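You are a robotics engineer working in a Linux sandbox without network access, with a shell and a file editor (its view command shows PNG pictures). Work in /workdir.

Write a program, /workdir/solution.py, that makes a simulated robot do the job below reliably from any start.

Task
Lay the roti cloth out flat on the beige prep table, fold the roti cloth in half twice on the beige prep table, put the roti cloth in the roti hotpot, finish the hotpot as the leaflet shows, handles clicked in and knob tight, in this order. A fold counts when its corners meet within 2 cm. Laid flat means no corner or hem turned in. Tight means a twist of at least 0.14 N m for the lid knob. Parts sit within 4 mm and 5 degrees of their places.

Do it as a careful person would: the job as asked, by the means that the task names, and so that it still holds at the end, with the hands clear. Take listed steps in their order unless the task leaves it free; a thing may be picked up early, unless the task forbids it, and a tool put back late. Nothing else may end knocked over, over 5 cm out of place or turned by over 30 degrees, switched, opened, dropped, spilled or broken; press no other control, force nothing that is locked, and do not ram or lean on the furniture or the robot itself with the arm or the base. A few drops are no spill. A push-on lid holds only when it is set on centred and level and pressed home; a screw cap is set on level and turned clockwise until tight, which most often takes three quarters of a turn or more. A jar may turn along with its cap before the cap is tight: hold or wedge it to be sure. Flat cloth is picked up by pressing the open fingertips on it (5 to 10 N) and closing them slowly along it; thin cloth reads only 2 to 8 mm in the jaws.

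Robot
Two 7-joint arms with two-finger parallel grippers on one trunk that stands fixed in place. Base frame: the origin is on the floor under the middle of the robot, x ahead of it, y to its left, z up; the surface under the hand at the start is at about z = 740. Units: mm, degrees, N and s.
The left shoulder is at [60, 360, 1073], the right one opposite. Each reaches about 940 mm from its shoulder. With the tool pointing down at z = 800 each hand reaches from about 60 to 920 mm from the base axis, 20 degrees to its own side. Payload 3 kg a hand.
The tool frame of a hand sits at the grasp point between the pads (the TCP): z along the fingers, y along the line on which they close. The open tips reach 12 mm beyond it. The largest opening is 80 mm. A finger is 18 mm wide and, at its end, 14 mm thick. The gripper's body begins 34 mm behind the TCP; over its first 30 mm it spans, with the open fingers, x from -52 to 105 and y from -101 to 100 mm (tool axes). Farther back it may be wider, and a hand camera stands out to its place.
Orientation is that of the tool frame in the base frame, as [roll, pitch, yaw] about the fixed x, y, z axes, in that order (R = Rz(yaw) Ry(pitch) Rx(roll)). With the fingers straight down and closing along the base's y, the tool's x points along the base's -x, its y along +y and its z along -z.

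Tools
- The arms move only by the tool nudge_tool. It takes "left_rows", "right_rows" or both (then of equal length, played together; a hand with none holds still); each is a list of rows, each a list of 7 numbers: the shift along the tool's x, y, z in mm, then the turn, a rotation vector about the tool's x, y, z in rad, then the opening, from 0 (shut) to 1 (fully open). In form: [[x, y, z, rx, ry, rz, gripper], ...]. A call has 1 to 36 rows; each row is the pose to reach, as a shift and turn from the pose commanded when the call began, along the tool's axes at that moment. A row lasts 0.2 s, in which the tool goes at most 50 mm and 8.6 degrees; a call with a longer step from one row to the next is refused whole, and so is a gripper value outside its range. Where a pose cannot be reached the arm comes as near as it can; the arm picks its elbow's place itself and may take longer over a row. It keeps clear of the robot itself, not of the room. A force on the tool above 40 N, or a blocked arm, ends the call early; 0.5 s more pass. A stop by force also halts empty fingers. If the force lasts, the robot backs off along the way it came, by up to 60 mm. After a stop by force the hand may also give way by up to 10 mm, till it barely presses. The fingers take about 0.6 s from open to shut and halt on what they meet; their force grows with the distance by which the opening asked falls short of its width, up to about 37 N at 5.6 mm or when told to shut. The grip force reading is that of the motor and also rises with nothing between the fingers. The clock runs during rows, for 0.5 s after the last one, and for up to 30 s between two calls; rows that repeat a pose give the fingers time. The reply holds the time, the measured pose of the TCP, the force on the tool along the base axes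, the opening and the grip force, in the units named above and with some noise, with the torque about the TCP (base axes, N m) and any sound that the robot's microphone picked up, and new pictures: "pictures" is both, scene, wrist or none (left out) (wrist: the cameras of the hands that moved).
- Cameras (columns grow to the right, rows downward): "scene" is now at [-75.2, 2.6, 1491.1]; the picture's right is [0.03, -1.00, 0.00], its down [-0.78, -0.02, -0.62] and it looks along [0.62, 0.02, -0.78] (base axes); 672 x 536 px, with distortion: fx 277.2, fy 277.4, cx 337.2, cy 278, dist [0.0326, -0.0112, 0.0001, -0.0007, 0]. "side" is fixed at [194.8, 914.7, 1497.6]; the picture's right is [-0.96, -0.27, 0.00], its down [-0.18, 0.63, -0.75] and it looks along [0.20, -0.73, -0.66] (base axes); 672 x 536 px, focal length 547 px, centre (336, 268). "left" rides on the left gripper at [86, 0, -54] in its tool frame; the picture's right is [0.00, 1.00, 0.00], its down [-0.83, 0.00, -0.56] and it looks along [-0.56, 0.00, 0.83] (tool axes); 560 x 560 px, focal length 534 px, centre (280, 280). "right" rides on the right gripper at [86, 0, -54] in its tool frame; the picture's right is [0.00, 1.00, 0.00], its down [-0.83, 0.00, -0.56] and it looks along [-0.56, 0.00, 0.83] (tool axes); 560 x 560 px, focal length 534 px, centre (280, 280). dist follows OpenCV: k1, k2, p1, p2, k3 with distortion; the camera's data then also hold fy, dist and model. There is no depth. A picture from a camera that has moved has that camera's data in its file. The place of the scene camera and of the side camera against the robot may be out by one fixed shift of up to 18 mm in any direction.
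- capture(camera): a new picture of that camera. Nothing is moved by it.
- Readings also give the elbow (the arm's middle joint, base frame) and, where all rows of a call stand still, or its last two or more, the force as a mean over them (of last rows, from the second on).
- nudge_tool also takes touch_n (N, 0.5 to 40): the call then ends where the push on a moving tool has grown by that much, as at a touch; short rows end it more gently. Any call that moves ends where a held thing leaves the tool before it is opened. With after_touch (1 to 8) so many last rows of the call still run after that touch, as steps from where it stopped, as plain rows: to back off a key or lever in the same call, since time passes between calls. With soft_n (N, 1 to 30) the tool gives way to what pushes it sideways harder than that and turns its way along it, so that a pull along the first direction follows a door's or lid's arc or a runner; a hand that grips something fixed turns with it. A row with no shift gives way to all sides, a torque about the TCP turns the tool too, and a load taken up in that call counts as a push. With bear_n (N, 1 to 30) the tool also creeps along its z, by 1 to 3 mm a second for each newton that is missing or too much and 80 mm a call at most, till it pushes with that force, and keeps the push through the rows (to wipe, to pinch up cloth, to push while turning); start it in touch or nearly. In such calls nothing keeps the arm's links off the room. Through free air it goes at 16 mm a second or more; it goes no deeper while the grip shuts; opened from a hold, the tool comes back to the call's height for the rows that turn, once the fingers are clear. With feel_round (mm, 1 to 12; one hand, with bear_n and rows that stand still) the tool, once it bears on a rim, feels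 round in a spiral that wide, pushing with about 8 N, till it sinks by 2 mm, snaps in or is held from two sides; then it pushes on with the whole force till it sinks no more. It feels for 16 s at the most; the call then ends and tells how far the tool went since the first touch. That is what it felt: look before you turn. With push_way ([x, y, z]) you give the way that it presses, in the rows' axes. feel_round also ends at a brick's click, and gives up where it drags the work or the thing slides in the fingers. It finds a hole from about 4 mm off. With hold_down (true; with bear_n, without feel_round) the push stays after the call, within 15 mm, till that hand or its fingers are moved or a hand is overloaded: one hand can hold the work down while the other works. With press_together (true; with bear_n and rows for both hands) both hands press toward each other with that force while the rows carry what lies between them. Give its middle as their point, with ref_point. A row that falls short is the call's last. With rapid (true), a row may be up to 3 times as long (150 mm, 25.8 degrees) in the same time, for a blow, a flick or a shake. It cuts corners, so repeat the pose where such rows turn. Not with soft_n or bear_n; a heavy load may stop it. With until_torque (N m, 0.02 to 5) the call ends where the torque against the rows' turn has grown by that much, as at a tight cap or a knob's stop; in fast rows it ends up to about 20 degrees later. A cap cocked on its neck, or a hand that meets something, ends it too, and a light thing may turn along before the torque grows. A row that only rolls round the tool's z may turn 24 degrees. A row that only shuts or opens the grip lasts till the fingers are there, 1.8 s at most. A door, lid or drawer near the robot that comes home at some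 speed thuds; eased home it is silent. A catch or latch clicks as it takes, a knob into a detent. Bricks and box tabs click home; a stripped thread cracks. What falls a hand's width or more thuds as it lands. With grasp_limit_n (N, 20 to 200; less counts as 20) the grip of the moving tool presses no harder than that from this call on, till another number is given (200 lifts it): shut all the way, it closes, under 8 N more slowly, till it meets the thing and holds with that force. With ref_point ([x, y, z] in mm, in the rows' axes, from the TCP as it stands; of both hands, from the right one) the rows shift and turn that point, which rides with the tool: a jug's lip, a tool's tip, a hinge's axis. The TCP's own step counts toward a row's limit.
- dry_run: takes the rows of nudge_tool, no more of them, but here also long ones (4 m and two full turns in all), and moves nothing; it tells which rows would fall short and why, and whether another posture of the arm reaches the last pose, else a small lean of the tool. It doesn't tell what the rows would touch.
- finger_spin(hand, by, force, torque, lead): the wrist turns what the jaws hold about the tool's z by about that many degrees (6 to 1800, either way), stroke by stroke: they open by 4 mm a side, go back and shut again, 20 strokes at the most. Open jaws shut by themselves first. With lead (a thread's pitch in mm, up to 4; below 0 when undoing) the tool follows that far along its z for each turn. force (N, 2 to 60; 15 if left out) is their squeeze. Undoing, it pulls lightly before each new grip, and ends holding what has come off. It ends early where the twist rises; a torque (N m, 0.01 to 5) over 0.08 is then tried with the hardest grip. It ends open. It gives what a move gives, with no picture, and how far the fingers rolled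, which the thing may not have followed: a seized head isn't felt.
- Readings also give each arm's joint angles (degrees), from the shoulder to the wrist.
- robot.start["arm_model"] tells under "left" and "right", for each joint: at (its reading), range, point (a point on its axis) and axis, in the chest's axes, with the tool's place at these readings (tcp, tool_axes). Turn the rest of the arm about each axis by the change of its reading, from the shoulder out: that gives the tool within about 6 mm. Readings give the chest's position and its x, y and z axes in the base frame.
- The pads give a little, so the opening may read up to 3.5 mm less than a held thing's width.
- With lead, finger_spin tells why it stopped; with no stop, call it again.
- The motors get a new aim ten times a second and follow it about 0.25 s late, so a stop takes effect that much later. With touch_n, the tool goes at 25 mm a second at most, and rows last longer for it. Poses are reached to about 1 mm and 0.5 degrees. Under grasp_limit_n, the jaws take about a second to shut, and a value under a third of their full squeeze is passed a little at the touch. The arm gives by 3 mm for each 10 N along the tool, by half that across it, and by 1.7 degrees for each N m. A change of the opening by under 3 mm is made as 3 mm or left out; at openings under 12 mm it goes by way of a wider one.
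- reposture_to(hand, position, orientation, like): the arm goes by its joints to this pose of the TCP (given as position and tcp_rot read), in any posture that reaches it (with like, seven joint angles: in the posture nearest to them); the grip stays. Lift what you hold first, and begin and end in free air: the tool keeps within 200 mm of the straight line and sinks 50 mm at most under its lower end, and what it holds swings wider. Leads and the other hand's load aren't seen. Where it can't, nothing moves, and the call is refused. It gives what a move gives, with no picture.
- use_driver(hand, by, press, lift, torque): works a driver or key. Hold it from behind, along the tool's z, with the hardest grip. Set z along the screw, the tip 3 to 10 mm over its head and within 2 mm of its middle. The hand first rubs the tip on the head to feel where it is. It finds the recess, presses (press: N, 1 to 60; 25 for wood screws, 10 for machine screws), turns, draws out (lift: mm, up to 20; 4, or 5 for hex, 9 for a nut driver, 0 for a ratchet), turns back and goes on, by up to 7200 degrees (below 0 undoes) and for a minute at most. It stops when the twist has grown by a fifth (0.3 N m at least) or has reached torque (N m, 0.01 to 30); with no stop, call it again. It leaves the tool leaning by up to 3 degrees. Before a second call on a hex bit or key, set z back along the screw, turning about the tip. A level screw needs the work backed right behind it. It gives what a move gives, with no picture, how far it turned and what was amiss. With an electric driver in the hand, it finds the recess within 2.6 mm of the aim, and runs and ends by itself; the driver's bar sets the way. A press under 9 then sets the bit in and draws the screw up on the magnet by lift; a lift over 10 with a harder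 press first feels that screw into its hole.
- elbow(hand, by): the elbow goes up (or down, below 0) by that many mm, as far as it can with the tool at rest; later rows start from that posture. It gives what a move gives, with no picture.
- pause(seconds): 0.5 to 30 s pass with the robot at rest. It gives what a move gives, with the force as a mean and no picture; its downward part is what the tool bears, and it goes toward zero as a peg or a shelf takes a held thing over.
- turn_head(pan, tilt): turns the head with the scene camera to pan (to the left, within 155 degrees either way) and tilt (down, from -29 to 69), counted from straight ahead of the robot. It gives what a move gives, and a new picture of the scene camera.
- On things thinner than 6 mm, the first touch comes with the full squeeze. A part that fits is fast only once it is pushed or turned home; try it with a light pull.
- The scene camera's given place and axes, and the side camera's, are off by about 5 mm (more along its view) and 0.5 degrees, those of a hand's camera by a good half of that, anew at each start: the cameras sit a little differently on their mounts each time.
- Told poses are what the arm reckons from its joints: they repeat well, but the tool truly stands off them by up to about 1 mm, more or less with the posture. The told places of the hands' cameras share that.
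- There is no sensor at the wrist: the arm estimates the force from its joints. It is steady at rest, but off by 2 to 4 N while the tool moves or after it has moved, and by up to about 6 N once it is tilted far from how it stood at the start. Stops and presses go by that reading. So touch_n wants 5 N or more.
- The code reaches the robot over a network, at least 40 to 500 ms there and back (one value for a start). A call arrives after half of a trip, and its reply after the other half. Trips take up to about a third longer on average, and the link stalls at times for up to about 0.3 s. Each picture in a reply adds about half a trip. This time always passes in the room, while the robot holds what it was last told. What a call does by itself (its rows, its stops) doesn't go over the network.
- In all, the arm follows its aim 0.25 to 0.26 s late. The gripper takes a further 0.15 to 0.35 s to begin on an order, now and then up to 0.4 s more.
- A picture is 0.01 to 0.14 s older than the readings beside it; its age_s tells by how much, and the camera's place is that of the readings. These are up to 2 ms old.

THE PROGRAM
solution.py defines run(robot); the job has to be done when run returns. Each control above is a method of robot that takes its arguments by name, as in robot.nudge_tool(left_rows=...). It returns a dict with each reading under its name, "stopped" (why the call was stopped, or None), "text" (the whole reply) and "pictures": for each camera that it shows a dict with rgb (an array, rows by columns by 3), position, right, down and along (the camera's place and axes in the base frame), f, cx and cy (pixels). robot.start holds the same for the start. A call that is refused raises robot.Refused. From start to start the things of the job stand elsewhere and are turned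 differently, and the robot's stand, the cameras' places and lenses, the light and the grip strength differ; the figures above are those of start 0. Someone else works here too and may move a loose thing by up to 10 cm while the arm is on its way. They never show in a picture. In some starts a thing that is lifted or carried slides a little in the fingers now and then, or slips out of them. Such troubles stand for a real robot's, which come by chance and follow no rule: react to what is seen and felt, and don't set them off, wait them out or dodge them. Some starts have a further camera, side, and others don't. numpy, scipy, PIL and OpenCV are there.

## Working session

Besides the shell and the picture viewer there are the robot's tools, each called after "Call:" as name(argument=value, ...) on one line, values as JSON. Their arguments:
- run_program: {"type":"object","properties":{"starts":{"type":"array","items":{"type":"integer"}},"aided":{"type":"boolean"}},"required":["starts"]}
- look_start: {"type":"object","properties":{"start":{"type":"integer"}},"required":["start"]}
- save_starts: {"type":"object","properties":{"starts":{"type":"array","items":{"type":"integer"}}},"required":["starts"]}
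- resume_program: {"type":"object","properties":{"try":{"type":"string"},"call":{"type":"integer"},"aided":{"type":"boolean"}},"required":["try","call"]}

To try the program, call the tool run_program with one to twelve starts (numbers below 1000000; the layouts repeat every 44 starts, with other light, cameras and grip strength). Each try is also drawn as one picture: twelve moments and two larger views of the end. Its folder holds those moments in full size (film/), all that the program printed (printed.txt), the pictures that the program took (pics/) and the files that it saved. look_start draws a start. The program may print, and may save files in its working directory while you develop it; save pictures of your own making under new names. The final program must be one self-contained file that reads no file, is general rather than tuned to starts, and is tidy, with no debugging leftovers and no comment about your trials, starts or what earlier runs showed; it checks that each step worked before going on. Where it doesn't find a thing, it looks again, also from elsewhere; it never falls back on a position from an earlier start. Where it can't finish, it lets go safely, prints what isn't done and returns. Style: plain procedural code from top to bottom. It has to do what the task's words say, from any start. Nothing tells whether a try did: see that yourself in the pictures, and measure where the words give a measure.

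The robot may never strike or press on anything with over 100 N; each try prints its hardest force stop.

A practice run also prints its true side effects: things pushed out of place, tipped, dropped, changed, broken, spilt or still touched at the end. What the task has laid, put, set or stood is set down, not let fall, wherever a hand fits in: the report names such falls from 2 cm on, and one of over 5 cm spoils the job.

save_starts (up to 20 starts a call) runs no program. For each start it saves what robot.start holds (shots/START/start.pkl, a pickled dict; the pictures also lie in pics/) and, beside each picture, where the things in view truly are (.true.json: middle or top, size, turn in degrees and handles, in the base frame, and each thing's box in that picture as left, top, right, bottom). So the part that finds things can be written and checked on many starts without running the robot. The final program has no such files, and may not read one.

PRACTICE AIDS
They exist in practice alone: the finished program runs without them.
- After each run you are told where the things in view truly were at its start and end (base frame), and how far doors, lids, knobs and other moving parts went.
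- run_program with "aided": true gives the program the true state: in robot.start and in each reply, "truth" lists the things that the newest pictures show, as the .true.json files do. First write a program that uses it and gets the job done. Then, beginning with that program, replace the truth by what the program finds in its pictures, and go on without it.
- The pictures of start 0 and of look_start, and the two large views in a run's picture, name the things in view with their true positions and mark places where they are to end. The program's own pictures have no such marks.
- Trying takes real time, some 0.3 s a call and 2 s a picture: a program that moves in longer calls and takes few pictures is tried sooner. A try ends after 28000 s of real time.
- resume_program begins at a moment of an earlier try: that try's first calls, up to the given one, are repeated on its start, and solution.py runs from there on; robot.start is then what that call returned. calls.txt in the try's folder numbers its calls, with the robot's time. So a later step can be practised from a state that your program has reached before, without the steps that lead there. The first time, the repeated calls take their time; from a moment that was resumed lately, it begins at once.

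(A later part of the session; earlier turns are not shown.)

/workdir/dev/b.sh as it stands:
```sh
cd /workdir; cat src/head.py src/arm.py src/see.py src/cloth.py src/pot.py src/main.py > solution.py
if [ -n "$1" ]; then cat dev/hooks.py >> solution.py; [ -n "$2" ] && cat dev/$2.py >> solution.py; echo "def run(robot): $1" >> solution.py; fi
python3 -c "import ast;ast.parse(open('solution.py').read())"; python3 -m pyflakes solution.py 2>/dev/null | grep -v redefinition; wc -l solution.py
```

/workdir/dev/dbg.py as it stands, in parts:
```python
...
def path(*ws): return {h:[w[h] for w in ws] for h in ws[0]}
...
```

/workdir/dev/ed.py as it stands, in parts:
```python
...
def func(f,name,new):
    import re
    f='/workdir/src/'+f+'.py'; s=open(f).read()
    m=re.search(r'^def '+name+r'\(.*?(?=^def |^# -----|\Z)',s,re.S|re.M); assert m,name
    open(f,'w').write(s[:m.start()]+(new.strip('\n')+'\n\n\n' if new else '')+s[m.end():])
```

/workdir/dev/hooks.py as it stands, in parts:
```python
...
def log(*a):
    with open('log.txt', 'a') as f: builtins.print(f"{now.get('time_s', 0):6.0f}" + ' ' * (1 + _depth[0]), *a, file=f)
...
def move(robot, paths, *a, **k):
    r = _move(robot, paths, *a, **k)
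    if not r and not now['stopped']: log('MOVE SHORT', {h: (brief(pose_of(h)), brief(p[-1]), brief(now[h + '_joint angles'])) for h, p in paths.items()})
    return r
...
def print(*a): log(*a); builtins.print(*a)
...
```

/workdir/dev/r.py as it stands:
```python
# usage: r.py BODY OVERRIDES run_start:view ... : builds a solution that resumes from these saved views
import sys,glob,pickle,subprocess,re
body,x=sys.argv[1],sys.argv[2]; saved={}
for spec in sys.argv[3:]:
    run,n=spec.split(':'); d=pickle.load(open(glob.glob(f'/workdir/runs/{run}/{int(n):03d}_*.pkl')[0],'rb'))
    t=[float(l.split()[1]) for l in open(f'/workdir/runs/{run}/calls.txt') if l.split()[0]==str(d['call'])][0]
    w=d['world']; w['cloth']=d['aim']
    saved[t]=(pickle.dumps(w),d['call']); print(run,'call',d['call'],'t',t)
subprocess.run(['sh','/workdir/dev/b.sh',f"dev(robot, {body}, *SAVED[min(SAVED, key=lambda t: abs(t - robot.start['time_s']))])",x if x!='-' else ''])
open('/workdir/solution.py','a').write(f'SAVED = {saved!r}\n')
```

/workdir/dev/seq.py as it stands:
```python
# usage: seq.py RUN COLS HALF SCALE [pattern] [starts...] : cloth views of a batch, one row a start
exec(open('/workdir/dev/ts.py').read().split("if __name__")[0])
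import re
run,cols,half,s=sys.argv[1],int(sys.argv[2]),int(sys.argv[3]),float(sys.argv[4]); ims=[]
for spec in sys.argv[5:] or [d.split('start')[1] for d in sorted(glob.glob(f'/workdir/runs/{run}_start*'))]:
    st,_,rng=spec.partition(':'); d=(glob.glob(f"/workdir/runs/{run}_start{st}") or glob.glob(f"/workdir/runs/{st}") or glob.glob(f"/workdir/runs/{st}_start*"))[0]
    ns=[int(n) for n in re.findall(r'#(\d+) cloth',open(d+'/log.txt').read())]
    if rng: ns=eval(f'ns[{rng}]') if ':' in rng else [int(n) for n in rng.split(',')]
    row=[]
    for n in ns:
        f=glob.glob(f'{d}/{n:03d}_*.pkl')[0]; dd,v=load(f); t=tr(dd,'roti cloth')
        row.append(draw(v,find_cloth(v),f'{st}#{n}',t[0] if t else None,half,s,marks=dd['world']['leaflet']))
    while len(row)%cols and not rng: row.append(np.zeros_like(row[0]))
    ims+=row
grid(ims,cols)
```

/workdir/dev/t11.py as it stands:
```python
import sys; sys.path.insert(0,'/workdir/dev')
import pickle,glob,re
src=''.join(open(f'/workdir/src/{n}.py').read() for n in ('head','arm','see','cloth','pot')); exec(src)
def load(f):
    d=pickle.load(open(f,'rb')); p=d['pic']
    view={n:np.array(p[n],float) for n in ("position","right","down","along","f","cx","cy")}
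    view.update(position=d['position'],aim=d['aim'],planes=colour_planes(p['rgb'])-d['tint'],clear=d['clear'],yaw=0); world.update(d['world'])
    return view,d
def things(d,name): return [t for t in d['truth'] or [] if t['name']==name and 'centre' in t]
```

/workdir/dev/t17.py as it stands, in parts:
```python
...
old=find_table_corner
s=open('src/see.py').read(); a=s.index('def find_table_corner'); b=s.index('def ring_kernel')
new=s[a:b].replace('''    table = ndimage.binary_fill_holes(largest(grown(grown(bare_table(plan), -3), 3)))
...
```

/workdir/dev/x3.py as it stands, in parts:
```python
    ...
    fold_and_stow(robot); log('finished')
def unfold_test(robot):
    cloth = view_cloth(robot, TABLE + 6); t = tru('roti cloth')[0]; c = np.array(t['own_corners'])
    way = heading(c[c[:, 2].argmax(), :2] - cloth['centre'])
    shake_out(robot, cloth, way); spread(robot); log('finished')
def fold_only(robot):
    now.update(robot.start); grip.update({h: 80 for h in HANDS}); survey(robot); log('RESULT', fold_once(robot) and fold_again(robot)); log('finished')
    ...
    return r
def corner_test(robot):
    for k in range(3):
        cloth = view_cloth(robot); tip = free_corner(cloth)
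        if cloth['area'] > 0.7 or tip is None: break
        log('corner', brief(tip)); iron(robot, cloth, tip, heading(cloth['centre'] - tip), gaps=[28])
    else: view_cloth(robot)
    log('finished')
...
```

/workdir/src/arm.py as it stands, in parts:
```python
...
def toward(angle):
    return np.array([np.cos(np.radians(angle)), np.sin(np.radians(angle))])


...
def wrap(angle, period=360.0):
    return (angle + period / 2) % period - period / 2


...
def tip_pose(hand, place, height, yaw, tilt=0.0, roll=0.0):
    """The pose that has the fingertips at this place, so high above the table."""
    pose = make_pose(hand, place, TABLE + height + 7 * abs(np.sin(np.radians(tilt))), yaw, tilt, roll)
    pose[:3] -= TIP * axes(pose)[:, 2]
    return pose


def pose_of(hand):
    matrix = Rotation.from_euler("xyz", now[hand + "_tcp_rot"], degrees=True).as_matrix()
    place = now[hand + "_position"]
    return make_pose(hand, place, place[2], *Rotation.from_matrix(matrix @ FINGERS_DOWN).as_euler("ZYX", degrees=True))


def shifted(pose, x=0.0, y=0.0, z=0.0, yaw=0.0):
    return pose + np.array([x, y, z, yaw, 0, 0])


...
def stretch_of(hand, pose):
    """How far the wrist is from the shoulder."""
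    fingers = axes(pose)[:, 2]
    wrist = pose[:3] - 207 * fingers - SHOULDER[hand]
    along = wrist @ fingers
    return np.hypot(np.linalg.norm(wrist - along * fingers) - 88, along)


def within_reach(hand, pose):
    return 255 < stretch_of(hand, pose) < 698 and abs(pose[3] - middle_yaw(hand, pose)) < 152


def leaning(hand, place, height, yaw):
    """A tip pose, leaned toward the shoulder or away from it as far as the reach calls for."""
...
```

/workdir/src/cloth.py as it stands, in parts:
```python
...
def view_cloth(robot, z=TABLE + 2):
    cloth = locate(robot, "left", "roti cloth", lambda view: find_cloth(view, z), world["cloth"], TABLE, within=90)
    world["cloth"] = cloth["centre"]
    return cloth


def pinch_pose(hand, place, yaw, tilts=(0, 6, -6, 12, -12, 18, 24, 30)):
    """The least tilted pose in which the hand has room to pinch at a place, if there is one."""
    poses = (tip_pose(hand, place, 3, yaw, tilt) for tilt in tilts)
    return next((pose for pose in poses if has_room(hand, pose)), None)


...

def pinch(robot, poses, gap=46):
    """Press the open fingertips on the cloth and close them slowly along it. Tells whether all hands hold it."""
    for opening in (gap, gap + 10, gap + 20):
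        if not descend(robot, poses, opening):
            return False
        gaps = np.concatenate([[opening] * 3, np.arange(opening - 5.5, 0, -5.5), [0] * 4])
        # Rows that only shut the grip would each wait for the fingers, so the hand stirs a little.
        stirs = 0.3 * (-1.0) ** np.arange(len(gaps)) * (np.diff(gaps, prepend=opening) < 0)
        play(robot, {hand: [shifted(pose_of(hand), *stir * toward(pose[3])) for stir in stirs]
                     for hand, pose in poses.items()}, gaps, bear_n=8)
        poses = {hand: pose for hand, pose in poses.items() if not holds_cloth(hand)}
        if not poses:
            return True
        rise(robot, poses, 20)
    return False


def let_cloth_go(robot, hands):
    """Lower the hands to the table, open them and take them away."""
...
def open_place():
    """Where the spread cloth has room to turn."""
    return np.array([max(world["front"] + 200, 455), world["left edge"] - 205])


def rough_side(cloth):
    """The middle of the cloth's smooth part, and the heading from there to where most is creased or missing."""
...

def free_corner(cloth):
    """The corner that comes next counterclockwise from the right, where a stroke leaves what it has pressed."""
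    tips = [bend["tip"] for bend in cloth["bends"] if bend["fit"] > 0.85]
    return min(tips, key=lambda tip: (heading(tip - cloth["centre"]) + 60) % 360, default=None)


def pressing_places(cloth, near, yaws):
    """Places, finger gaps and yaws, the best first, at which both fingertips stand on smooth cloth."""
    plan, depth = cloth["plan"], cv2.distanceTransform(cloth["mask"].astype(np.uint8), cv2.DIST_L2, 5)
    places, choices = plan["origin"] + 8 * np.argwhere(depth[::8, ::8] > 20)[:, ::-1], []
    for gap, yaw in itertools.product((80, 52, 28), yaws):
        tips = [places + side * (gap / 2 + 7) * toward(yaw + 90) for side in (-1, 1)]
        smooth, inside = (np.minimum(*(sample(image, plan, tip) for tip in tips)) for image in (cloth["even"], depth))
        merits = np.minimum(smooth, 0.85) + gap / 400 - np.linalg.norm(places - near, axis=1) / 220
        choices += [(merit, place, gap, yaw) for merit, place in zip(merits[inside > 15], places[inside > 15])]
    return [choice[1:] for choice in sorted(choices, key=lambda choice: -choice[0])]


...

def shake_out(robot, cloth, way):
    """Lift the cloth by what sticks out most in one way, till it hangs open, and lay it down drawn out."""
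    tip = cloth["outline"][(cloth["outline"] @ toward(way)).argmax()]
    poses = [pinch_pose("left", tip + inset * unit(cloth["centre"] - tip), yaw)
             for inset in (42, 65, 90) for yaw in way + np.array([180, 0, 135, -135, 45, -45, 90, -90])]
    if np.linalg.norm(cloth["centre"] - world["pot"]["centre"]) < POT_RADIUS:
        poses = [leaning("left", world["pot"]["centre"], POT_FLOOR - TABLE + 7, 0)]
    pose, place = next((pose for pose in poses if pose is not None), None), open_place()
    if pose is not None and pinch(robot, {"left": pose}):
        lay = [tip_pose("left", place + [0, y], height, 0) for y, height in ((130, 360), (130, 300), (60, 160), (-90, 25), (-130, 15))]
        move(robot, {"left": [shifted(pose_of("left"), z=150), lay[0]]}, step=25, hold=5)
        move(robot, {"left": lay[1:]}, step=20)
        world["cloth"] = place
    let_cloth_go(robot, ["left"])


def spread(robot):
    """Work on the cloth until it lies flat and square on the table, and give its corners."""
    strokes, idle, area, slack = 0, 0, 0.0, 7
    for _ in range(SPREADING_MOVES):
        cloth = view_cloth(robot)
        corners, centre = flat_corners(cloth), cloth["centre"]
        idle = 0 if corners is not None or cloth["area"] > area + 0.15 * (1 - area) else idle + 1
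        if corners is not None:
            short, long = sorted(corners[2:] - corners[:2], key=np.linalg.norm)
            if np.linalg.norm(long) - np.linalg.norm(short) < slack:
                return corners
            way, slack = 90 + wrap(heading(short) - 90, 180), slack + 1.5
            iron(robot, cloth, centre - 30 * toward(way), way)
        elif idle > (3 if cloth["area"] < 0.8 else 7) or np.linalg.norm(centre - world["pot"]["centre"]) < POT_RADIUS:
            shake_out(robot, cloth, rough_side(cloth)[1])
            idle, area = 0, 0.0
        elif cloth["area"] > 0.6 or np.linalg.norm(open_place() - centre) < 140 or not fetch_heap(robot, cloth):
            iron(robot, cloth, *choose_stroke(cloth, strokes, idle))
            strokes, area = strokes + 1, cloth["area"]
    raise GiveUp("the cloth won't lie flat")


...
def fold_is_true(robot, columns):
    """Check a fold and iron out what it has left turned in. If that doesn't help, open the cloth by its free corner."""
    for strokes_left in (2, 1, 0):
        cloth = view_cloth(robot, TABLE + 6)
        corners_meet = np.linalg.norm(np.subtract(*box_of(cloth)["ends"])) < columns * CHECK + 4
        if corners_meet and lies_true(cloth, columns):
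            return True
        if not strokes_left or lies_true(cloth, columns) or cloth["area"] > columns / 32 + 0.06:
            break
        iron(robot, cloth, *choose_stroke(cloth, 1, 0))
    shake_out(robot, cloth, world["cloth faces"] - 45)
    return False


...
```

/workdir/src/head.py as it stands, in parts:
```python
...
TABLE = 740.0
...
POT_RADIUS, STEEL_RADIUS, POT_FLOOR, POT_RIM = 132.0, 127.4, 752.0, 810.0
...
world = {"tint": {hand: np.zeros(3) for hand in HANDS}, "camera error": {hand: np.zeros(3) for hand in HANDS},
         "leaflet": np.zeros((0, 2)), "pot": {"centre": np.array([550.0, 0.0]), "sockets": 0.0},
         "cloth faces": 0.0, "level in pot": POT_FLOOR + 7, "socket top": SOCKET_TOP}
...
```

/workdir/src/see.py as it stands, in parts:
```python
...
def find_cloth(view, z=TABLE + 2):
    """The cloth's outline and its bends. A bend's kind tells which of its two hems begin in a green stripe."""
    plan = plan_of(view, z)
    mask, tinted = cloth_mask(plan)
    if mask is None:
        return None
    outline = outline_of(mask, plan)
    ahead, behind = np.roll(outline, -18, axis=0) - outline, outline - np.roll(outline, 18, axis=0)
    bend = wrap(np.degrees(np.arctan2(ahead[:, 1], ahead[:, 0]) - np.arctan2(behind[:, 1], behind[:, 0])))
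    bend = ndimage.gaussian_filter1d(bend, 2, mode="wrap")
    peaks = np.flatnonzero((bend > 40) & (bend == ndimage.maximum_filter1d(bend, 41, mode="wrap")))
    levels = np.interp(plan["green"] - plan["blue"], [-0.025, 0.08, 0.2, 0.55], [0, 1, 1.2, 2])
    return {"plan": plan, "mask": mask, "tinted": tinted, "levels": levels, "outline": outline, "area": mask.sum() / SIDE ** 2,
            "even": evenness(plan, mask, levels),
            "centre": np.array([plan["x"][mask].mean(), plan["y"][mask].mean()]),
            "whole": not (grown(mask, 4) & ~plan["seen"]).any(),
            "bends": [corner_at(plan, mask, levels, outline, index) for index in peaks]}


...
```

Call:
resume_program(try="079_start20", call=34, aided=true)

```text
start 20: the program ran to its end; ended at 170 s after 35 calls; force stops 0; side effects: none; picture: runs/083_start20/film.png
truly, at the start (base frame, mm): roti cloth middle [582.0, 149.0, 756.0], its own corners [[505.0, 175.0, 741.0], [591.0, 188.0, 741.0], [735.0, 135.0, 741.0], [645.0, 172.0, 750.0]], 26% lying open; beige prep table top [795.0, -130.0, 740.0], turned -90.0 degrees; roti hotpot top [620.0, -54.0, 752.0], turned 111.0 degrees; roti hotpot middle [620.0, -54.0, 775.0], turned 111.0 degrees; hotpot lid middle [565.0, -646.0, 758.0], turned 50.0 degrees; lid knob middle [514.0, -337.0, 758.0], turned -95.0 degrees; hotpot handle middle [562.0, -342.0, 778.0], turned -95.0 degrees; hotpot handle middle [626.0, -348.0, 778.0], turned -95.0 degrees; handle tray middle [574.0, -343.0, 750.0], turned -95.0 degrees; hotpot leaflet middle [957.0, 45.0, 873.0], turned -86.0 degrees
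truly, at the end (base frame, mm): roti cloth middle [596.0, 446.0, 742.0], its own corners [[643.0, 635.0, 741.0], [761.0, 431.0, 741.0], [556.0, 252.0, 741.0], [416.0, 484.0, 741.0]], 95% lying open; beige prep table top [795.0, -130.0, 740.0], turned -90.0 degrees; roti hotpot top [620.0, -54.0, 752.0], turned 111.0 degrees; roti hotpot middle [620.0, -54.0, 775.0], turned 111.0 degrees; hotpot lid middle [565.0, -646.0, 758.0], turned 50.0 degrees; lid knob middle [514.0, -337.0, 758.0], turned -95.0 degrees; hotpot handle middle [562.0, -342.0, 778.0], turned -95.0 degrees; hotpot handle middle [626.0, -348.0, 778.0], turned -95.0 degrees; handle tray middle [574.0, -343.0, 750.0], turned -95.0 degrees
```

Call:
resume_program(try="079_start20", call=79, aided=true)

```text
start 20: the program ran to its end; ended at 293 s after 34 calls; force stops 0; side effects: none; picture: runs/084_start20/film.png
truly, at the start (base frame, mm): roti cloth middle [582.0, 149.0, 756.0], its own corners [[505.0, 175.0, 741.0], [591.0, 188.0, 741.0], [735.0, 135.0, 741.0], [645.0, 172.0, 750.0]], 26% lying open; beige prep table top [795.0, -130.0, 740.0], turned -90.0 degrees; roti hotpot top [620.0, -54.0, 752.0], turned 111.0 degrees; roti hotpot middle [620.0, -54.0, 775.0], turned 111.0 degrees; hotpot lid middle [565.0, -646.0, 758.0], turned 50.0 degrees; lid knob middle [514.0, -337.0, 758.0], turned -95.0 degrees; hotpot handle middle [562.0, -342.0, 778.0], turned -95.0 degrees; hotpot handle middle [626.0, -348.0, 778.0], turned -95.0 degrees; handle tray middle [574.0, -343.0, 750.0], turned -95.0 degrees; hotpot leaflet middle [957.0, 45.0, 873.0], turned -86.0 degrees
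truly, at the end (base frame, mm): roti cloth middle [608.0, 410.0, 741.0], its own corners [[731.0, 560.0, 741.0], [700.0, 336.0, 742.0], [486.0, 261.0, 741.0], [465.0, 533.0, 741.0]], 96% lying open; roti hotpot top [620.0, -54.0, 752.0], turned 111.0 degrees; roti hotpot middle [620.0, -54.0, 775.0], turned 111.0 degrees; hotpot lid middle [565.0, -646.0, 758.0], turned 50.0 degrees; lid knob middle [514.0, -337.0, 758.0], turned -95.0 degrees; hotpot handle middle [562.0, -342.0, 778.0], turned -95.0 degrees; hotpot handle middle [626.0, -348.0, 778.0], turned -95.0 degrees; handle tray middle [574.0, -343.0, 750.0], turned -95.0 degrees
```

Call:
resume_program(try="079_start20", call=110, aided=true)

```text
start 20: the program ran to its end; ended at 406 s after 38 calls; force stops 0; side effects: none; picture: runs/085_start20/film.png
truly, at the start (base frame, mm): roti cloth middle [582.0, 149.0, 756.0], its own corners [[505.0, 175.0, 741.0], [591.0, 188.0, 741.0], [735.0, 135.0, 741.0], [645.0, 172.0, 750.0]], 26% lying open; beige prep table top [795.0, -130.0, 740.0], turned -90.0 degrees; roti hotpot top [620.0, -54.0, 752.0], turned 111.0 degrees; roti hotpot middle [620.0, -54.0, 775.0], turned 111.0 degrees; hotpot lid middle [565.0, -646.0, 758.0], turned 50.0 degrees; lid knob middle [514.0, -337.0, 758.0], turned -95.0 degrees; hotpot handle middle [562.0, -342.0, 778.0], turned -95.0 degrees; hotpot handle middle [626.0, -348.0, 778.0], turned -95.0 degrees; handle tray middle [574.0, -343.0, 750.0], turned -95.0 degrees; hotpot leaflet middle [957.0, 45.0, 873.0], turned -86.0 degrees
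truly, at the end (base frame, mm): roti cloth middle [595.0, 398.0, 741.0], its own corners [[736.0, 264.0, 741.0], [725.0, 540.0, 741.0], [457.0, 535.0, 741.0], [463.0, 265.0, 744.0]], 100% lying open; roti hotpot top [620.0, -54.0, 752.0], turned 111.0 degrees; roti hotpot middle [620.0, -54.0, 775.0], turned 111.0 degrees; hotpot lid middle [565.0, -646.0, 758.0], turned 50.0 degrees; lid knob middle [514.0, -337.0, 758.0], turned -95.0 degrees; hotpot handle middle [562.0, -342.0, 778.0], turned -95.0 degrees; hotpot handle middle [626.0, -348.0, 778.0], turned -95.0 degrees; handle tray middle [574.0, -343.0, 750.0], turned -95.0 degrees
```

```bash
cd /workdir; for r in 083 084 085; do cut -c1-100 runs/${r}_start20/log.txt; done; python3 dev/seq.py x 5 200 0.8 083_start20 084_start20 085_start20
```

```text
    79  #1 cloth a=0.44 [612,442] W94 P100 D100 P90 W66 box [158.5,329.8,-83.8] ('[[612,602,741],[70
    79  corner [706.8,518]
    79  pinch {left:[670.6,501,755,115,0,0]} (call 36)
   100   -> True gaps 2.4 80.0
   112  let_cloth_go (call 43)
   122  #2 cloth a=0.45 [605,449] P100 box [198.1,226.3,-56.1] ('[[658,356,752],[590,353,741],[502,5
   140  slide [590,362,-100] [596,293,-90] gap 28 
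   146  #5 cloth a=0.64 [586,415] W86 W100 box [223.9,270,-54.1] ('[[621,333,742],[596,274,741],[439
   167  slide [507,419,-175] [585,316,-90] gap 80 
   170  #7 cloth a=0.93 [590,444] P91 D100 P100 W100 box [281.8,275.4,31.1] ('[[643,635,741],[761,43
   170  finished
   170  END cpu 7 {left:[-1.1,-2.3,-3.6] right:[0,0,0]}
   206  #1 cloth a=0.55 [593,358] P100 D100 D75 P62 W100 P94 box [187.7,317.5,192.2] ('[[749,409,741
   206  corner [700.4,269.5]
   206  pinch {left:[672.9,298.6,755,43.5,0,0]} (call 81)
   221   -> True gaps 2.0 80.0
   233  let_cloth_go (call 87)
   243  #2 cloth a=0.44 [580,439] W95 P100 P57 box [241.1,173.4,216.3] ('[[612,327,741],[596,345,741
   263  slide [605,353,-70] [590,302,-90] gap 52 
   269  #5 cloth a=0.50 [582,403] W66 W100 box [268.1,165.6,196.9] ('[[586,280,741],[583,300,745],[4
   289  slide [535,400,-170] [592,296,-90] gap 80 
   292  #7 cloth a=0.96 [605,411] D100 P100 W100 box [271.1,279.1,275.9] ('[[731,560,741],[700,336,7
   292  finished
   292  END cpu 7 {left:[-1.1,-2.3,-3.6] right:[0,0,0]}
   302  #1 cloth a=0.43 [612,379] W61 P100 box [313.3,202.3,426.9] ('[[803,394,744],[594,369,741],[5
   302  corner [568.6,264.6]
   302  pinch {left:[584.1,301.5,755,-22.8,0,0]} (call 112)
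   315   -> True gaps 1.6 80.0
   327  let_cloth_go (call 118)
   337  reposture left [51.8,-31.7,-50.5,138.4,-63.9,52.1,-101.8] [-18.6,-20,12.1,142.3,-28.5,31.4,-
   340  #2 cloth a=0.54 [609,449] D78 P67 P96 box [240.3,230.9,479.5] ('[[679,449,740],[587,544,741]
   366  slide [645,523,60] [602,315,-90] gap 28 
   372  #5 cloth a=0.72 [596,412] D82 W89 P100 D100 box [277.3,208,333.4] ('[[447,335,741],[663,329,
   395  slide [541,439,-28] [599,294,90] gap 80 
   406  #8 cloth a=1.00 [596,396] D100 P100 W100 P100 box [273.8,279.6,451.3] ('[[736,264,741],[725,
   406  finished
   406  END cpu 9 {left:[-1.1,-2.3,-3.6] right:[0,0,0]}
```

View /workdir/dev/v.png

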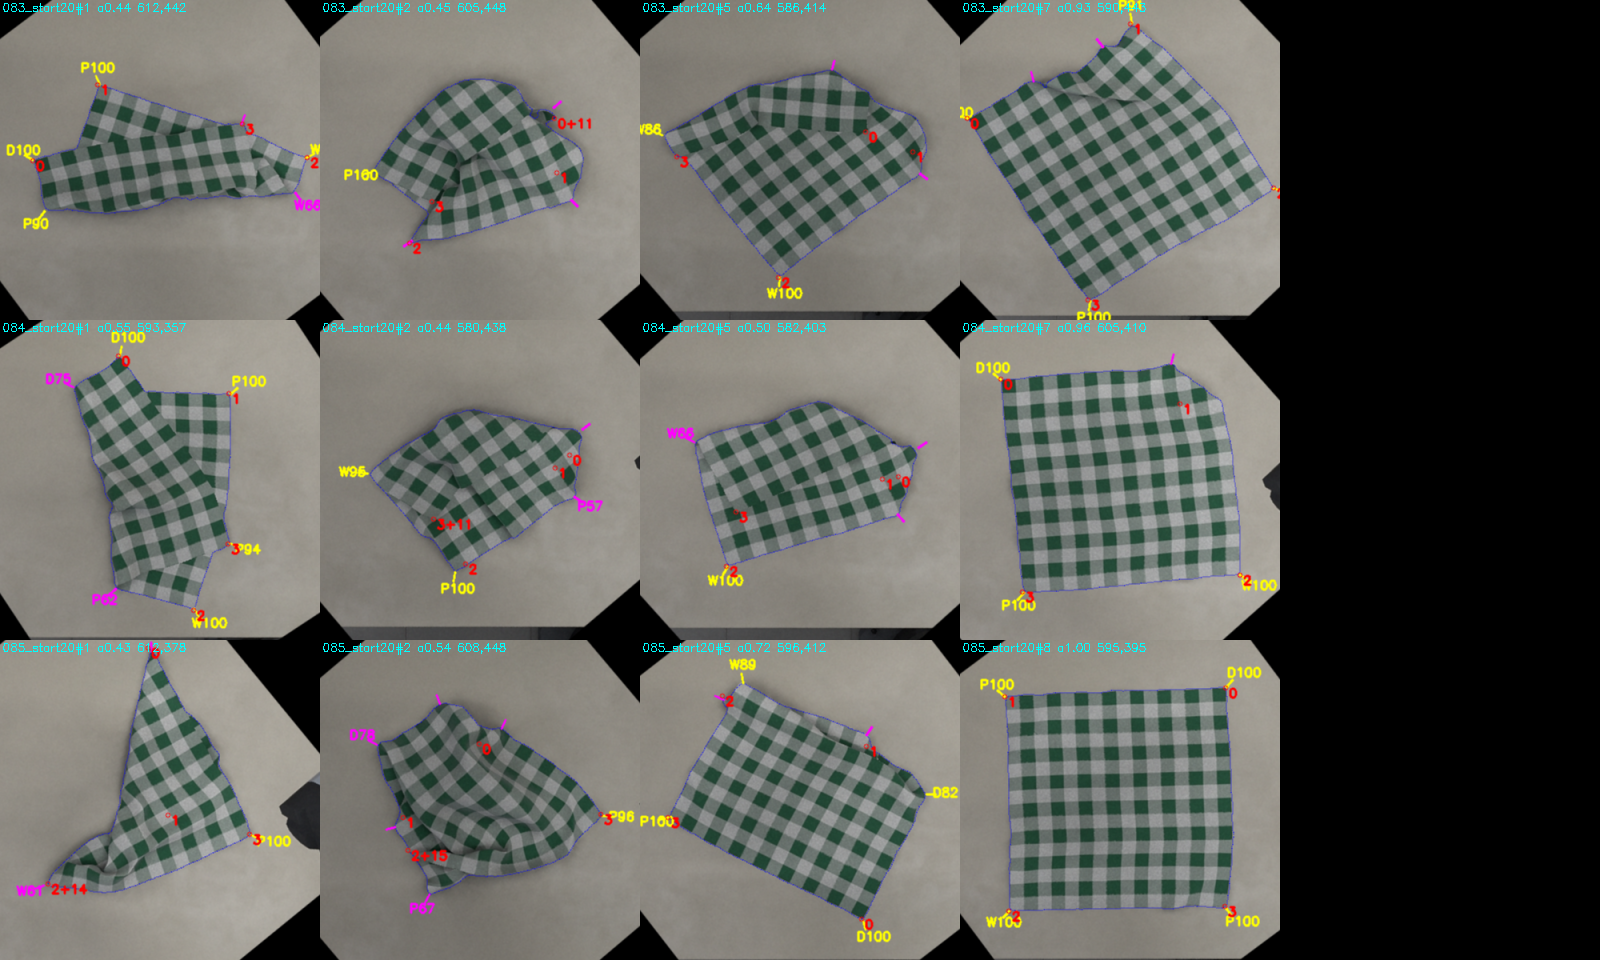

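```bash
cd /workdir; python3 - <<'E'
import sys,re; sys.path.insert(0,'/workdir/dev'); from ed import *
f='src/cloth.py'
s=open(f).read(); a=s.index('def free_corner'); b=s.index('def pressing_places'); open(f,'w').write(s[:a]+s[b:])
func(f,'shake_out','''def shake_out(robot, cloth, corner):
    """Lift the cloth by a corner till it hangs open, and lay it down drawn out. The fingers close along the
    diagonal, as a ridge that runs along it would fold the cloth."""
    out, place = corner["out"], open_place()
    poses = [pinch_pose("left", corner["tip"] - inset * toward(out), out + turn)
             for inset in (40, 60, 90) for turn in (90, -90, 60, -60, 120, -120)]
    if np.linalg.norm(cloth["centre"] - world["pot"]["centre"]) < POT_RADIUS:
        poses = [leaning("left", world["pot"]["centre"], POT_FLOOR - TABLE + 7, 0)]
    pose = next((pose for pose in poses if pose is not None), None)
    if pose is not None and pinch(robot, {"left": pose}, gap=36):
        yaw = 0 if wrap(pose[3] - out) > 0 else 180
        lay = [tip_pose("left", place + [0, y], height, yaw) for y, height in ((160, 360), (160, 300), (80, 160), (-90, 25), (-170, 15))]
        move(robot, {"left": [shifted(pose_of("left"), z=150), lay[0]]}, step=25, hold=5)
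        move(robot, {"left": lay[1:]}, step=20)
        world["cloth"] = place
    let_cloth_go(robot, ["left"])
''')
sub(f,'''        elif idle > (3 if cloth["area"] < 0.8 else 7) or np.linalg.norm(centre - world["pot"]["centre"]) < POT_RADIUS:
            shake_out(robot, cloth, rough_side(cloth)[1])''','''        elif idle > (2 if cloth["area"] < 0.8 else 7) or np.linalg.norm(centre - world["pot"]["centre"]) < POT_RADIUS:
            shake_out(robot, cloth, max(cloth["bends"], key=lambda bend: bend["fit"]))''')
sub(f,'''    shake_out(robot, cloth, world["cloth faces"] - 45)''','''    shake_out(robot, cloth, max(cloth["bends"], key=lambda bend: bend["tip"] @ toward(world["cloth faces"] - 45)))''')
sub(f,'def pinch(robot, poses, gap=46):','def pinch(robot, poses, gap):')
sub('src/see.py','''np.flatnonzero((bend > 40) & ''','''np.flatnonzero((bend >= min(40, bend.max())) & ''')
s=open('dev/x3.py').read(); a=s.index('def corner_test'); s=s[:a]
s=s.replace('''    shake_out(robot, cloth, way); spread''','''    shake_out(robot, cloth, max(cloth["bends"], key=lambda bend: bend["tip"] @ toward(way))); spread''')
s+='''def spread_test(robot):
    spread(robot); log('finished')
'''
open('dev/x3.py','w').write(s)
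E
cat dev/x9.py | head -5; cat dev/x4.py; grep -n "#.* cloth" runs/079_start10/log.txt | cut -c1-170; grep -n "#.* cloth" runs/079_start23/log.txt | cut -c1-170
```

```text
_find_pot = find_pot
def find_pot(view):
    r = _find_pot(view)
    if view['position'][2] < 1100: log('potglance', brief(r), brief(world['pot']))
    return r
def state(robot):
    now.update(robot.capture(camera='scene'))
    return [(n[-3:], brief(t['centre']), t['yaw'], t['tilt']) for n in ('lid knob', 'hotpot lid', 'roti hotpot') for t in tru(n)]
_felt = felt_twist
def felt_twist(robot):
    r = _felt(robot); log('felt', round(r, 3), 'z', brief(pose_of('right')[2]), 'yaw', round(pose_of('right')[3]), *(state(robot) if now.get('truth') else ())); return r
def full(robot): pass
def assembly(robot):
    now.update(robot.capture(camera='scene')); t = tru('roti hotpot')[0]; world['pot'] = {'centre': np.array(t['centre'][:2]), 'sockets': t['yaw'] + 90}
    world['level in pot'] = 752.0
    park(robot, 'left'); fit_handles(robot); fit_lid(robot); fit_knob(robot); park(robot, 'right'); log('finished')
7:    34    #8 cloth a=0.33 [571,151] P72 W100 P81 box [139.3,264.3,-1.3] ('[[430,142,741],[539,191,741],[687,211,741],[540,94,741]]', 0.36, 791.0) (call 17)
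9:    62    #11 cloth a=0.47 [469,414] P98 W100 P95 box [219.6,232.1,26.6] ('[[416,275,741],[430,402,744],[514,554,741],[579,354,741]]', 0.48, 774.0) (call 28)
11:    92    #13 cloth a=0.64 [507,436] P100 D71 D100 P100 W100 box [327.5,213.5,-160.1] ('[[541,625,741],[627,467,741],[480,250,741],[384,507,741]]', 0.65, 755.0) (call 
13:   121    #15 cloth a=1.00 [495,430] W100 P100 D100 P100 box [275,278.9,-65.7] ('[[315,497,741],[562,614,741],[679,366,741],[431,250,741]]', 1.0, 745.0) (call 46)
20:   134    #17 cloth a=1.00 [500,386] W100 P100 D100 P99 box [274.4,278.9,-88.6] ('[[359,517,741],[633,530,741],[642,254,741],[369,248,741]]', 1.0, 746.0) (call 54)
27:   167    #18 cloth a=0.50 [451,325] W100 P100 D100 P99 box [279.1,137.9,-0.9] ('[[514,464,741],[521,463,741],[521,187,741],[515,189,741]]', 0.51, 755.0) (call 66)
32:   170    #19 cloth a=0.51 [451,324] W100 P100 D100 P100 box [280,138.3,-0.9] ('[[514,464,741],[521,463,741],[521,187,741],[515,189,741]]', 0.51, 755.0) (call 68)
34:   184    #21 cloth a=0.49 [447,545] W100 P100 box [274,139,0] ('[[510,686,730],[514,687,730],[518,414,741],[513,415,741]]', 0.52, 750.0) (call 76)
39:   209    #22 cloth a=0.26 [448,479] D66 P76 W100 P100 box [140,137,0] ('[[512,412,743],[515,408,742],[518,414,742],[514,415,741]]', 0.26, 754.0) (call 84)
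45:   218    #24 cloth a=0.26 [448,478] D68 P88 W100 P100 box [139.9,136.6,-0.8] ('[[512,412,743],[515,408,742],[518,414,742],[514,415,741]]', 0.26, 754.0) (call 88)
48:   246    #26 cloth a=0.26 [448,476] W100 P100 D67 P62 box [141.2,137.4,178.7] ('[[385,543,743],[382,547,742],[379,542,742],[383,541,741]]', 0.27, 752.0) (call 97)
50:   259    #28 cloth a=0.25 [445,621] W100 D71 P71 box [140.5,137,180.8] ('[[381,690,741],[378,694,739],[376,687,734],[380,686,733]]', 0.27, 752.0) (call 105)
56:   300   #30 cloth a=0.22 [539,-53] D67 D70 box [134,135,180] ('[[474,6,756],[473,14,755],[472,14,753],[475,12,753]]', 0.26, 767.0) (call 116)
7:    35    #8 cloth a=0.33 [552,160] W100 W73 P63 box [151,248.9,18.5] ('[[433,143,741],[498,200,741],[632,252,741],[560,66,741]]', 0.35, 788.0) (call 17)
9:    60    #11 cloth a=0.59 [483,387] P100 W100 W59 D54 box [270.8,228.3,23] ('[[416,273,741],[394,367,741],[502,562,741],[606,311,741]]', 0.6, 785.0) (call 27)
11:    89    #13 cloth a=0.94 [520,453] W100 P100 D100 P100 box [267.6,280.9,-116.2] ('[[463,639,741],[689,519,741],[579,267,741],[346,400,741]]', 0.95, 754.0) (call 36)
13:   113    #15 cloth a=0.98 [504,440] W100 P100 D100 P100 box [274.6,275.4,-33.7] ('[[312,403,741],[463,627,741],[693,478,741],[541,254,741]]', 1.0, 748.0) (call 45)
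20:   146    #16 cloth a=0.50 [451,324] P83 W100 P100 D99 box [277.1,139.2,0.5] ('[[516,184,741],[517,459,741],[519,463,742],[517,189,741]]', 0.52, 753.0) (call 57)
25:   149    #17 cloth a=0.50 [452,324] P86 W100 P100 D100 box [278,139.3,0.5] ('[[516,184,741],[517,459,741],[519,463,742],[517,189,741]]', 0.52, 753.0) (call 59)
27:   163    #19 cloth a=0.47 [454,548] P81 P70 D51 D97 box [268,139,0] ('[[517,415,741],[519,689,734],[522,692,734],[518,421,741]]', 0.51, 745.0) (call 67)
32:   189    #20 cloth a=0.25 [453,482] P76 D87 P100 W99 box [136.9,138.2,-1.1] ('[[516,410,741],[519,417,743],[518,410,743],[516,415,742]]', 0.27, 755.0) (call 75)
38:   199    #22 cloth a=0.25 [453,482] P80 D87 P99 W98 box [137.2,138.3,-1.6] ('[[516,410,741],[519,417,743],[518,410,743],[516,415,742]]', 0.27, 755.0) (call 79)
41:   226    #24 cloth a=0.25 [454,483] P100 W100 P65 D76 box [138,136.9,177.8] ('[[390,555,741],[386,547,743],[388,554,743],[391,550,742]]', 0.27, 758.0) (call 88)
43:   240    #26 cloth a=0.23 [452,621] P99 D80 box [137,138.4,179.5] ('[[386,693,729],[383,689,741],[384,695,736],[387,691,737]]', 0.27, 758.0) (call 96)
49:   283   #28 cloth a=0.19 [544,-61] D61 box [132.4,135.2,177.4] ('[[485,15,753],[480,5,756],[481,13,754],[483,12,753]]', 0.26, 768.0) (call 107)Traceback (most recent call last):
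  File "<stdin>", line 4, in <module>
  File "/workdir/dev/ed.py", line 6, in func
    f='/workdir/src/'+f+'.py'; s=open(f).read()
                                 ~~~~^^^
FileNotFoundError: [Errno 2] No such file or directory: '/workdir/src/src/cloth.py.py'
```

```bash
cd /workdir; cat dev/ed.py; diff old/src_079/cloth.py src/cloth.py
```

```text
def sub(f,a,b):
    f='/workdir/src/'+f+'.py' if '/' not in f else f
    s=open(f).read(); assert s.count(a)==1,(f,s.count(a),a); open(f,'w').write(s.replace(a,b))
def func(f,name,new):
    import re
    f='/workdir/src/'+f+'.py'; s=open(f).read()
    m=re.search(r'^def '+name+r'\(.*?(?=^def |^# -----|\Z)',s,re.S|re.M); assert m,name
    open(f,'w').write(s[:m.start()]+(new.strip('\n')+'\n\n\n' if new else '')+s[m.end():])
55,57c55,56
<     """Press the left hand's open fingertips on the cloth and take them through these poses. Tells whether it went so."""
<     free = descend(robot, {"left": shifted(stations[0], z=8)}, gap) and over_cloth(robot)
<     if free:
---
>     """Press the left hand's open fingertips on the cloth and take them through these poses."""
>     if descend(robot, {"left": shifted(stations[0], z=8)}, gap) and over_cloth(robot):
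64c63
<         free = play(robot, {"left": track + track[-1:]}, bear_n=8)
---
>         play(robot, {"left": track + track[-1:]}, bear_n=8)
67d65
<     return free
71c69
<     """Slide the cloth over the table as it lies."""
---
>     """Slide the cloth over the table as it lies. Tells whether the hand had room to."""
77c75,76
<             return slide(robot, stations, gap)
---
>             slide(robot, stations, gap)
>             return True
167d165
<     return False
244,247c242,244
<         moved = to + turned_all(corners - centre, turn)
<         if all(fold_line_grips(moved + margin) for margin in ((5, 5), (0, -8))):
<             lead = 60 * unit(to - centre)
<             return shove(robot, centre + lead, to + turned(lead, turn), turn)
---
>         moved, lead = to + turned_all(corners - centre, turn), 60 * unit(to - centre)
>         if all(fold_line_grips(moved + margin) for margin in ((5, 5), (0, -8))) and shove(robot, centre + lead, to + turned(lead, turn), turn):
>             return True
```

```bash
cd /workdir; python3 - <<'E'
import sys,re; sys.path.insert(0,'/workdir/dev'); from ed import *
f='cloth'
func(f,'shake_out','''def shake_out(robot, cloth, corner):
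    """Lift the cloth by a corner till it hangs open, and lay it down drawn out. The fingers close along the
    diagonal, as a ridge that runs along it would fold the cloth."""
    out, place = corner["out"], open_place()
    poses = [pinch_pose("left", corner["tip"] - inset * toward(out), out + turn)
             for inset in (40, 60, 90) for turn in (90, -90, 60, -60, 120, -120)]
    if np.linalg.norm(cloth["centre"] - world["pot"]["centre"]) < POT_RADIUS:
        poses = [leaning("left", world["pot"]["centre"], POT_FLOOR - TABLE + 7, 0)]
    pose = next((pose for pose in poses if pose is not None), None)
    if pose is not None and pinch(robot, {"left": pose}, gap=36):
        yaw = 0 if wrap(pose[3] - out) > 0 else 180
        lay = [tip_pose("left", place + [0, y], height, yaw) for y, height in ((160, 360), (160, 300), (80, 160), (-90, 25), (-170, 15))]
        move(robot, {"left": [shifted(pose_of("left"), z=150), lay[0]]}, step=25, hold=5)
        move(robot, {"left": lay[1:]}, step=20)
        world["cloth"] = place
    let_cloth_go(robot, ["left"])
''')
sub(f,'''        elif idle > (3 if cloth["area"] < 0.8 else 7) or np.linalg.norm(centre - world["pot"]["centre"]) < POT_RADIUS:
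            shake_out(robot, cloth, rough_side(cloth)[1])''','''        elif idle > (2 if cloth["area"] < 0.8 else 7) or np.linalg.norm(centre - world["pot"]["centre"]) < POT_RADIUS:
            shake_out(robot, cloth, max(cloth["bends"], key=lambda bend: bend["fit"]))''')
sub(f,'''    shake_out(robot, cloth, world["cloth faces"] - 45)''','''    shake_out(robot, cloth, max(cloth["bends"], key=lambda bend: bend["tip"] @ toward(world["cloth faces"] - 45)))''')
sub(f,'def pinch(robot, poses, gap=46):','def pinch(robot, poses, gap):')
sub('see','''np.flatnonzero((bend > 40) & ''','''np.flatnonzero((bend >= min(40, bend.max())) & ''')
s=open('dev/x3.py').read(); a=s.index('def corner_test'); s=s[:a]
s=s[:s.index('def unfold_test')]+s[s.index('def fold_only'):]
s+='''def spread_test(robot):
    spread(robot); log('finished')
def unfold_test(robot):
    cloth = view_cloth(robot, TABLE + 6)
    shake_out(robot, cloth, max(cloth["bends"], key=lambda bend: bend["tip"] @ toward(world["cloth faces"] - 45))); spread(robot); log('finished')
'''
open('dev/x3.py','w').write(s)
E
cat > dev/t26.py <<'E'
exec(open('/workdir/dev/t11.py').read())
import itertools
for front,edge in itertools.product((245,295,345,395),(570,670,770)):
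    world['front'],world['left edge']=front,edge; place=open_place(); row=[]
    for yaw in (0,180):
        lay = [tip_pose("left", place + [0, y], height, yaw) for y, height in ((160, 360), (160, 300), (80, 160), (-90, 25), (-170, 15))]
        row.append([(int(p[3]),int(stretch_of('left',p)),within_reach('left',p)) for p in lay])
    print(front,edge,*row,sep='\n   ')
E
python3 dev/t26.py | sed 's/np.True_/T/g;s/np.False_/F/g;s/True/T/g;s/False/F/g'
```

```text
245
   570
   [(0, 419, T), (0, 387, T), (0, 319, T), (0, 328, T), (0, 354, T)]
   [(-180, 419, F), (-180, 387, F), (-180, 319, T), (-180, 328, T), (-180, 354, T)]
245
   670
   [(0, 459, T), (0, 429, T), (0, 351, T), (0, 319, T), (0, 327, T)]
   [(-179, 459, F), (-179, 429, F), (-180, 351, F), (-180, 319, T), (-180, 327, T)]
245
   770
   [(0, 512, T), (0, 486, T), (0, 401, T), (0, 335, T), (0, 324, T)]
   [(-180, 512, F), (-180, 486, F), (-180, 401, F), (-180, 335, T), (-180, 324, T)]
295
   570
   [(0, 450, T), (0, 420, T), (0, 358, T), (0, 366, T), (0, 390, T)]
   [(-180, 450, F), (-180, 420, F), (-180, 358, T), (-180, 366, T), (-179, 390, T)]
295
   670
   [(0, 487, T), (0, 460, T), (0, 387, T), (0, 358, T), (0, 365, T)]
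   [(-180, 487, F), (-180, 460, F), (-180, 387, F), (-179, 358, T), (-180, 365, T)]
295
   770
   [(0, 539, T), (0, 514, T), (0, 434, T), (0, 372, T), (0, 362, T)]
   [(-180, 539, F), (-180, 514, F), (-180, 434, F), (-180, 372, T), (-180, 362, T)]
345
   570
   [(0, 490, T), (0, 463, T), (0, 406, T), (0, 414, T), (0, 435, T)]
   [(-180, 490, F), (-180, 463, F), (-180, 406, T), (-180, 414, T), (-180, 435, T)]
345
   670
   [(0, 525, T), (0, 500, T), (0, 433, T), (0, 407, T), (0, 413, T)]
   [(-180, 525, F), (-180, 500, F), (-179, 433, F), (-180, 407, T), (-180, 413, T)]
345
   770
   [(0, 574, T), (0, 551, T), (0, 476, T), (0, 419, T), (0, 410, T)]
   [(-180, 574, F), (-180, 551, F), (-180, 476, F), (-180, 419, T), (-180, 410, T)]
395
   570
   [(0, 532, T), (0, 507, T), (0, 456, T), (0, 462, T), (0, 482, T)]
   [(-179, 532, F), (-179, 507, F), (-180, 456, T), (-180, 462, T), (-180, 482, T)]
395
   670
   [(0, 565, T), (0, 541, T), (0, 480, T), (0, 455, T), (0, 461, T)]
   [(-180, 565, F), (-180, 541, F), (-180, 480, F), (-180, 455, T), (-180, 461, T)]
395
   770
   [(0, 611, T), (0, 589, T), (0, 520, T), (0, 467, T), (0, 458, T)]
   [(-179, 611, F), (-179, 589, F), (-180, 520, F), (-180, 467, T), (-180, 458, T)]
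```

```bash
cd /workdir; python3 - <<'E'
import sys,re; sys.path.insert(0,'/workdir/dev'); from ed import *
f='cloth'
sub(f,'''        yaw = 0 if wrap(pose[3] - out) > 0 else 180
''','')
sub(f,'''place + [0, y], height, yaw)''','''place + [0, y], height, 0)''')
E
python3 dev/r.py unfold_test x3 079_start23:16 079_start23:20 079_start10:22 079_start10:18
```

```text
1323 solution.py
079_start23 call 57 t 146.6
079_start23 call 75 t 189.2
079_start10 call 84 t 208.8
079_start10 call 66 t 167.3
```

Call:
resume_program(try="079_start23", call=57, aided=true)

```text
start 23: the program ran to its end; ended at 313 s after 61 calls; force stops 0; side effects: none; picture: runs/086_start23/film.png
truly, at the start (base frame, mm): roti cloth middle [531.0, 155.0, 755.0], its own corners [[433.0, 143.0, 741.0], [498.0, 200.0, 741.0], [632.0, 252.0, 741.0], [560.0, 66.0, 741.0]], 35% lying open; roti hotpot top [548.0, -54.0, 752.0], turned 108.0 degrees; roti hotpot middle [548.0, -54.0, 775.0], turned 108.0 degrees; hotpot lid middle [563.0, -615.0, 758.0], turned -19.0 degrees; lid knob middle [431.0, -356.0, 758.0], turned -83.0 degrees; hotpot handle middle [479.0, -350.0, 778.0], turned -83.0 degrees; hotpot handle middle [542.0, -343.0, 778.0], turned -83.0 degrees; hotpot leaflet middle [855.0, 30.0, 873.0], turned -90.0 degrees; handle tray middle [491.0, -349.0, 750.0], turned -83.0 degrees
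truly, at the end (base frame, mm): roti cloth middle [499.0, 406.0, 741.0], its own corners [[371.0, 543.0, 741.0], [635.0, 544.0, 741.0], [633.0, 266.0, 741.0], [363.0, 279.0, 741.0]], 100% lying open; roti hotpot top [548.0, -54.0, 752.0], turned 108.0 degrees; roti hotpot middle [548.0, -54.0, 775.0], turned 108.0 degrees; hotpot lid middle [563.0, -615.0, 758.0], turned -19.0 degrees; lid knob middle [431.0, -356.0, 758.0], turned -83.0 degrees; hotpot handle middle [479.0, -350.0, 778.0], turned -83.0 degrees; hotpot handle middle [542.0, -343.0, 778.0], turned -83.0 degrees; handle tray middle [491.0, -349.0, 750.0], turned -83.0 degrees
```

Call:
resume_program(try="079_start23", call=75, aided=true)

```text
start 23: the program ran to its end; ended at 409 s after 78 calls; force stops 0; side effects: none; picture: runs/087_start23/film.png
truly, at the start (base frame, mm): roti cloth middle [531.0, 155.0, 755.0], its own corners [[433.0, 143.0, 741.0], [498.0, 200.0, 741.0], [632.0, 252.0, 741.0], [560.0, 66.0, 741.0]], 35% lying open; roti hotpot top [548.0, -54.0, 752.0], turned 108.0 degrees; roti hotpot middle [548.0, -54.0, 775.0], turned 108.0 degrees; hotpot lid middle [563.0, -615.0, 758.0], turned -19.0 degrees; lid knob middle [431.0, -356.0, 758.0], turned -83.0 degrees; hotpot handle middle [479.0, -350.0, 778.0], turned -83.0 degrees; hotpot handle middle [542.0, -343.0, 778.0], turned -83.0 degrees; hotpot leaflet middle [855.0, 30.0, 873.0], turned -90.0 degrees; handle tray middle [491.0, -349.0, 750.0], turned -83.0 degrees
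truly, at the end (base frame, mm): roti cloth middle [500.0, 445.0, 741.0], its own corners [[313.0, 456.0, 741.0], [508.0, 637.0, 741.0], [690.0, 443.0, 741.0], [492.0, 256.0, 745.0]], 99% lying open; roti hotpot top [548.0, -54.0, 752.0], turned 108.0 degrees; roti hotpot middle [548.0, -54.0, 775.0], turned 108.0 degrees; hotpot lid middle [563.0, -615.0, 758.0], turned -19.0 degrees; lid knob middle [431.0, -356.0, 758.0], turned -83.0 degrees; hotpot handle middle [479.0, -350.0, 778.0], turned -83.0 degrees; hotpot handle middle [542.0, -343.0, 778.0], turned -83.0 degrees; handle tray middle [491.0, -349.0, 750.0], turned -83.0 degrees
```

Call:
resume_program(try="079_start10", call=84, aided=true)

```text
start 10: the program ran to its end; ended at 850 s after 230 calls; force stops 0; side effects: none; picture: runs/088_start10/film.png
truly, at the start (base frame, mm): roti cloth middle [548.0, 149.0, 754.0], its own corners [[430.0, 142.0, 741.0], [539.0, 191.0, 741.0], [687.0, 211.0, 741.0], [540.0, 94.0, 741.0]], 36% lying open; beige prep table top [695.0, -130.0, 740.0], turned -90.0 degrees; roti hotpot top [540.0, -53.0, 752.0], turned -99.0 degrees; roti hotpot middle [540.0, -53.0, 775.0], turned -99.0 degrees; hotpot lid middle [486.0, -624.0, 758.0], turned 178.0 degrees; lid knob middle [412.0, -356.0, 758.0], turned -87.0 degrees; hotpot handle middle [460.0, -353.0, 778.0], turned -87.0 degrees; hotpot handle middle [523.0, -350.0, 778.0], turned -87.0 degrees; handle tray middle [472.0, -352.0, 750.0], turned -87.0 degrees
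truly, at the end (base frame, mm): roti cloth middle [500.0, 415.0, 741.0], its own corners [[341.0, 518.0, 741.0], [603.0, 577.0, 741.0], [655.0, 312.0, 741.0], [402.0, 253.0, 741.0]], 100% lying open; beige prep table top [695.0, -130.0, 740.0], turned -90.0 degrees; roti hotpot top [540.0, -53.0, 752.0], turned -99.0 degrees; roti hotpot middle [540.0, -53.0, 775.0], turned -99.0 degrees; hotpot lid middle [486.0, -624.0, 758.0], turned 178.0 degrees; lid knob middle [412.0, -356.0, 758.0], turned -87.0 degrees; hotpot handle middle [460.0, -353.0, 778.0], turned -87.0 degrees; hotpot handle middle [523.0, -350.0, 778.0], turned -87.0 degrees; handle tray middle [472.0, -352.0, 750.0], turned -87.0 degrees
```

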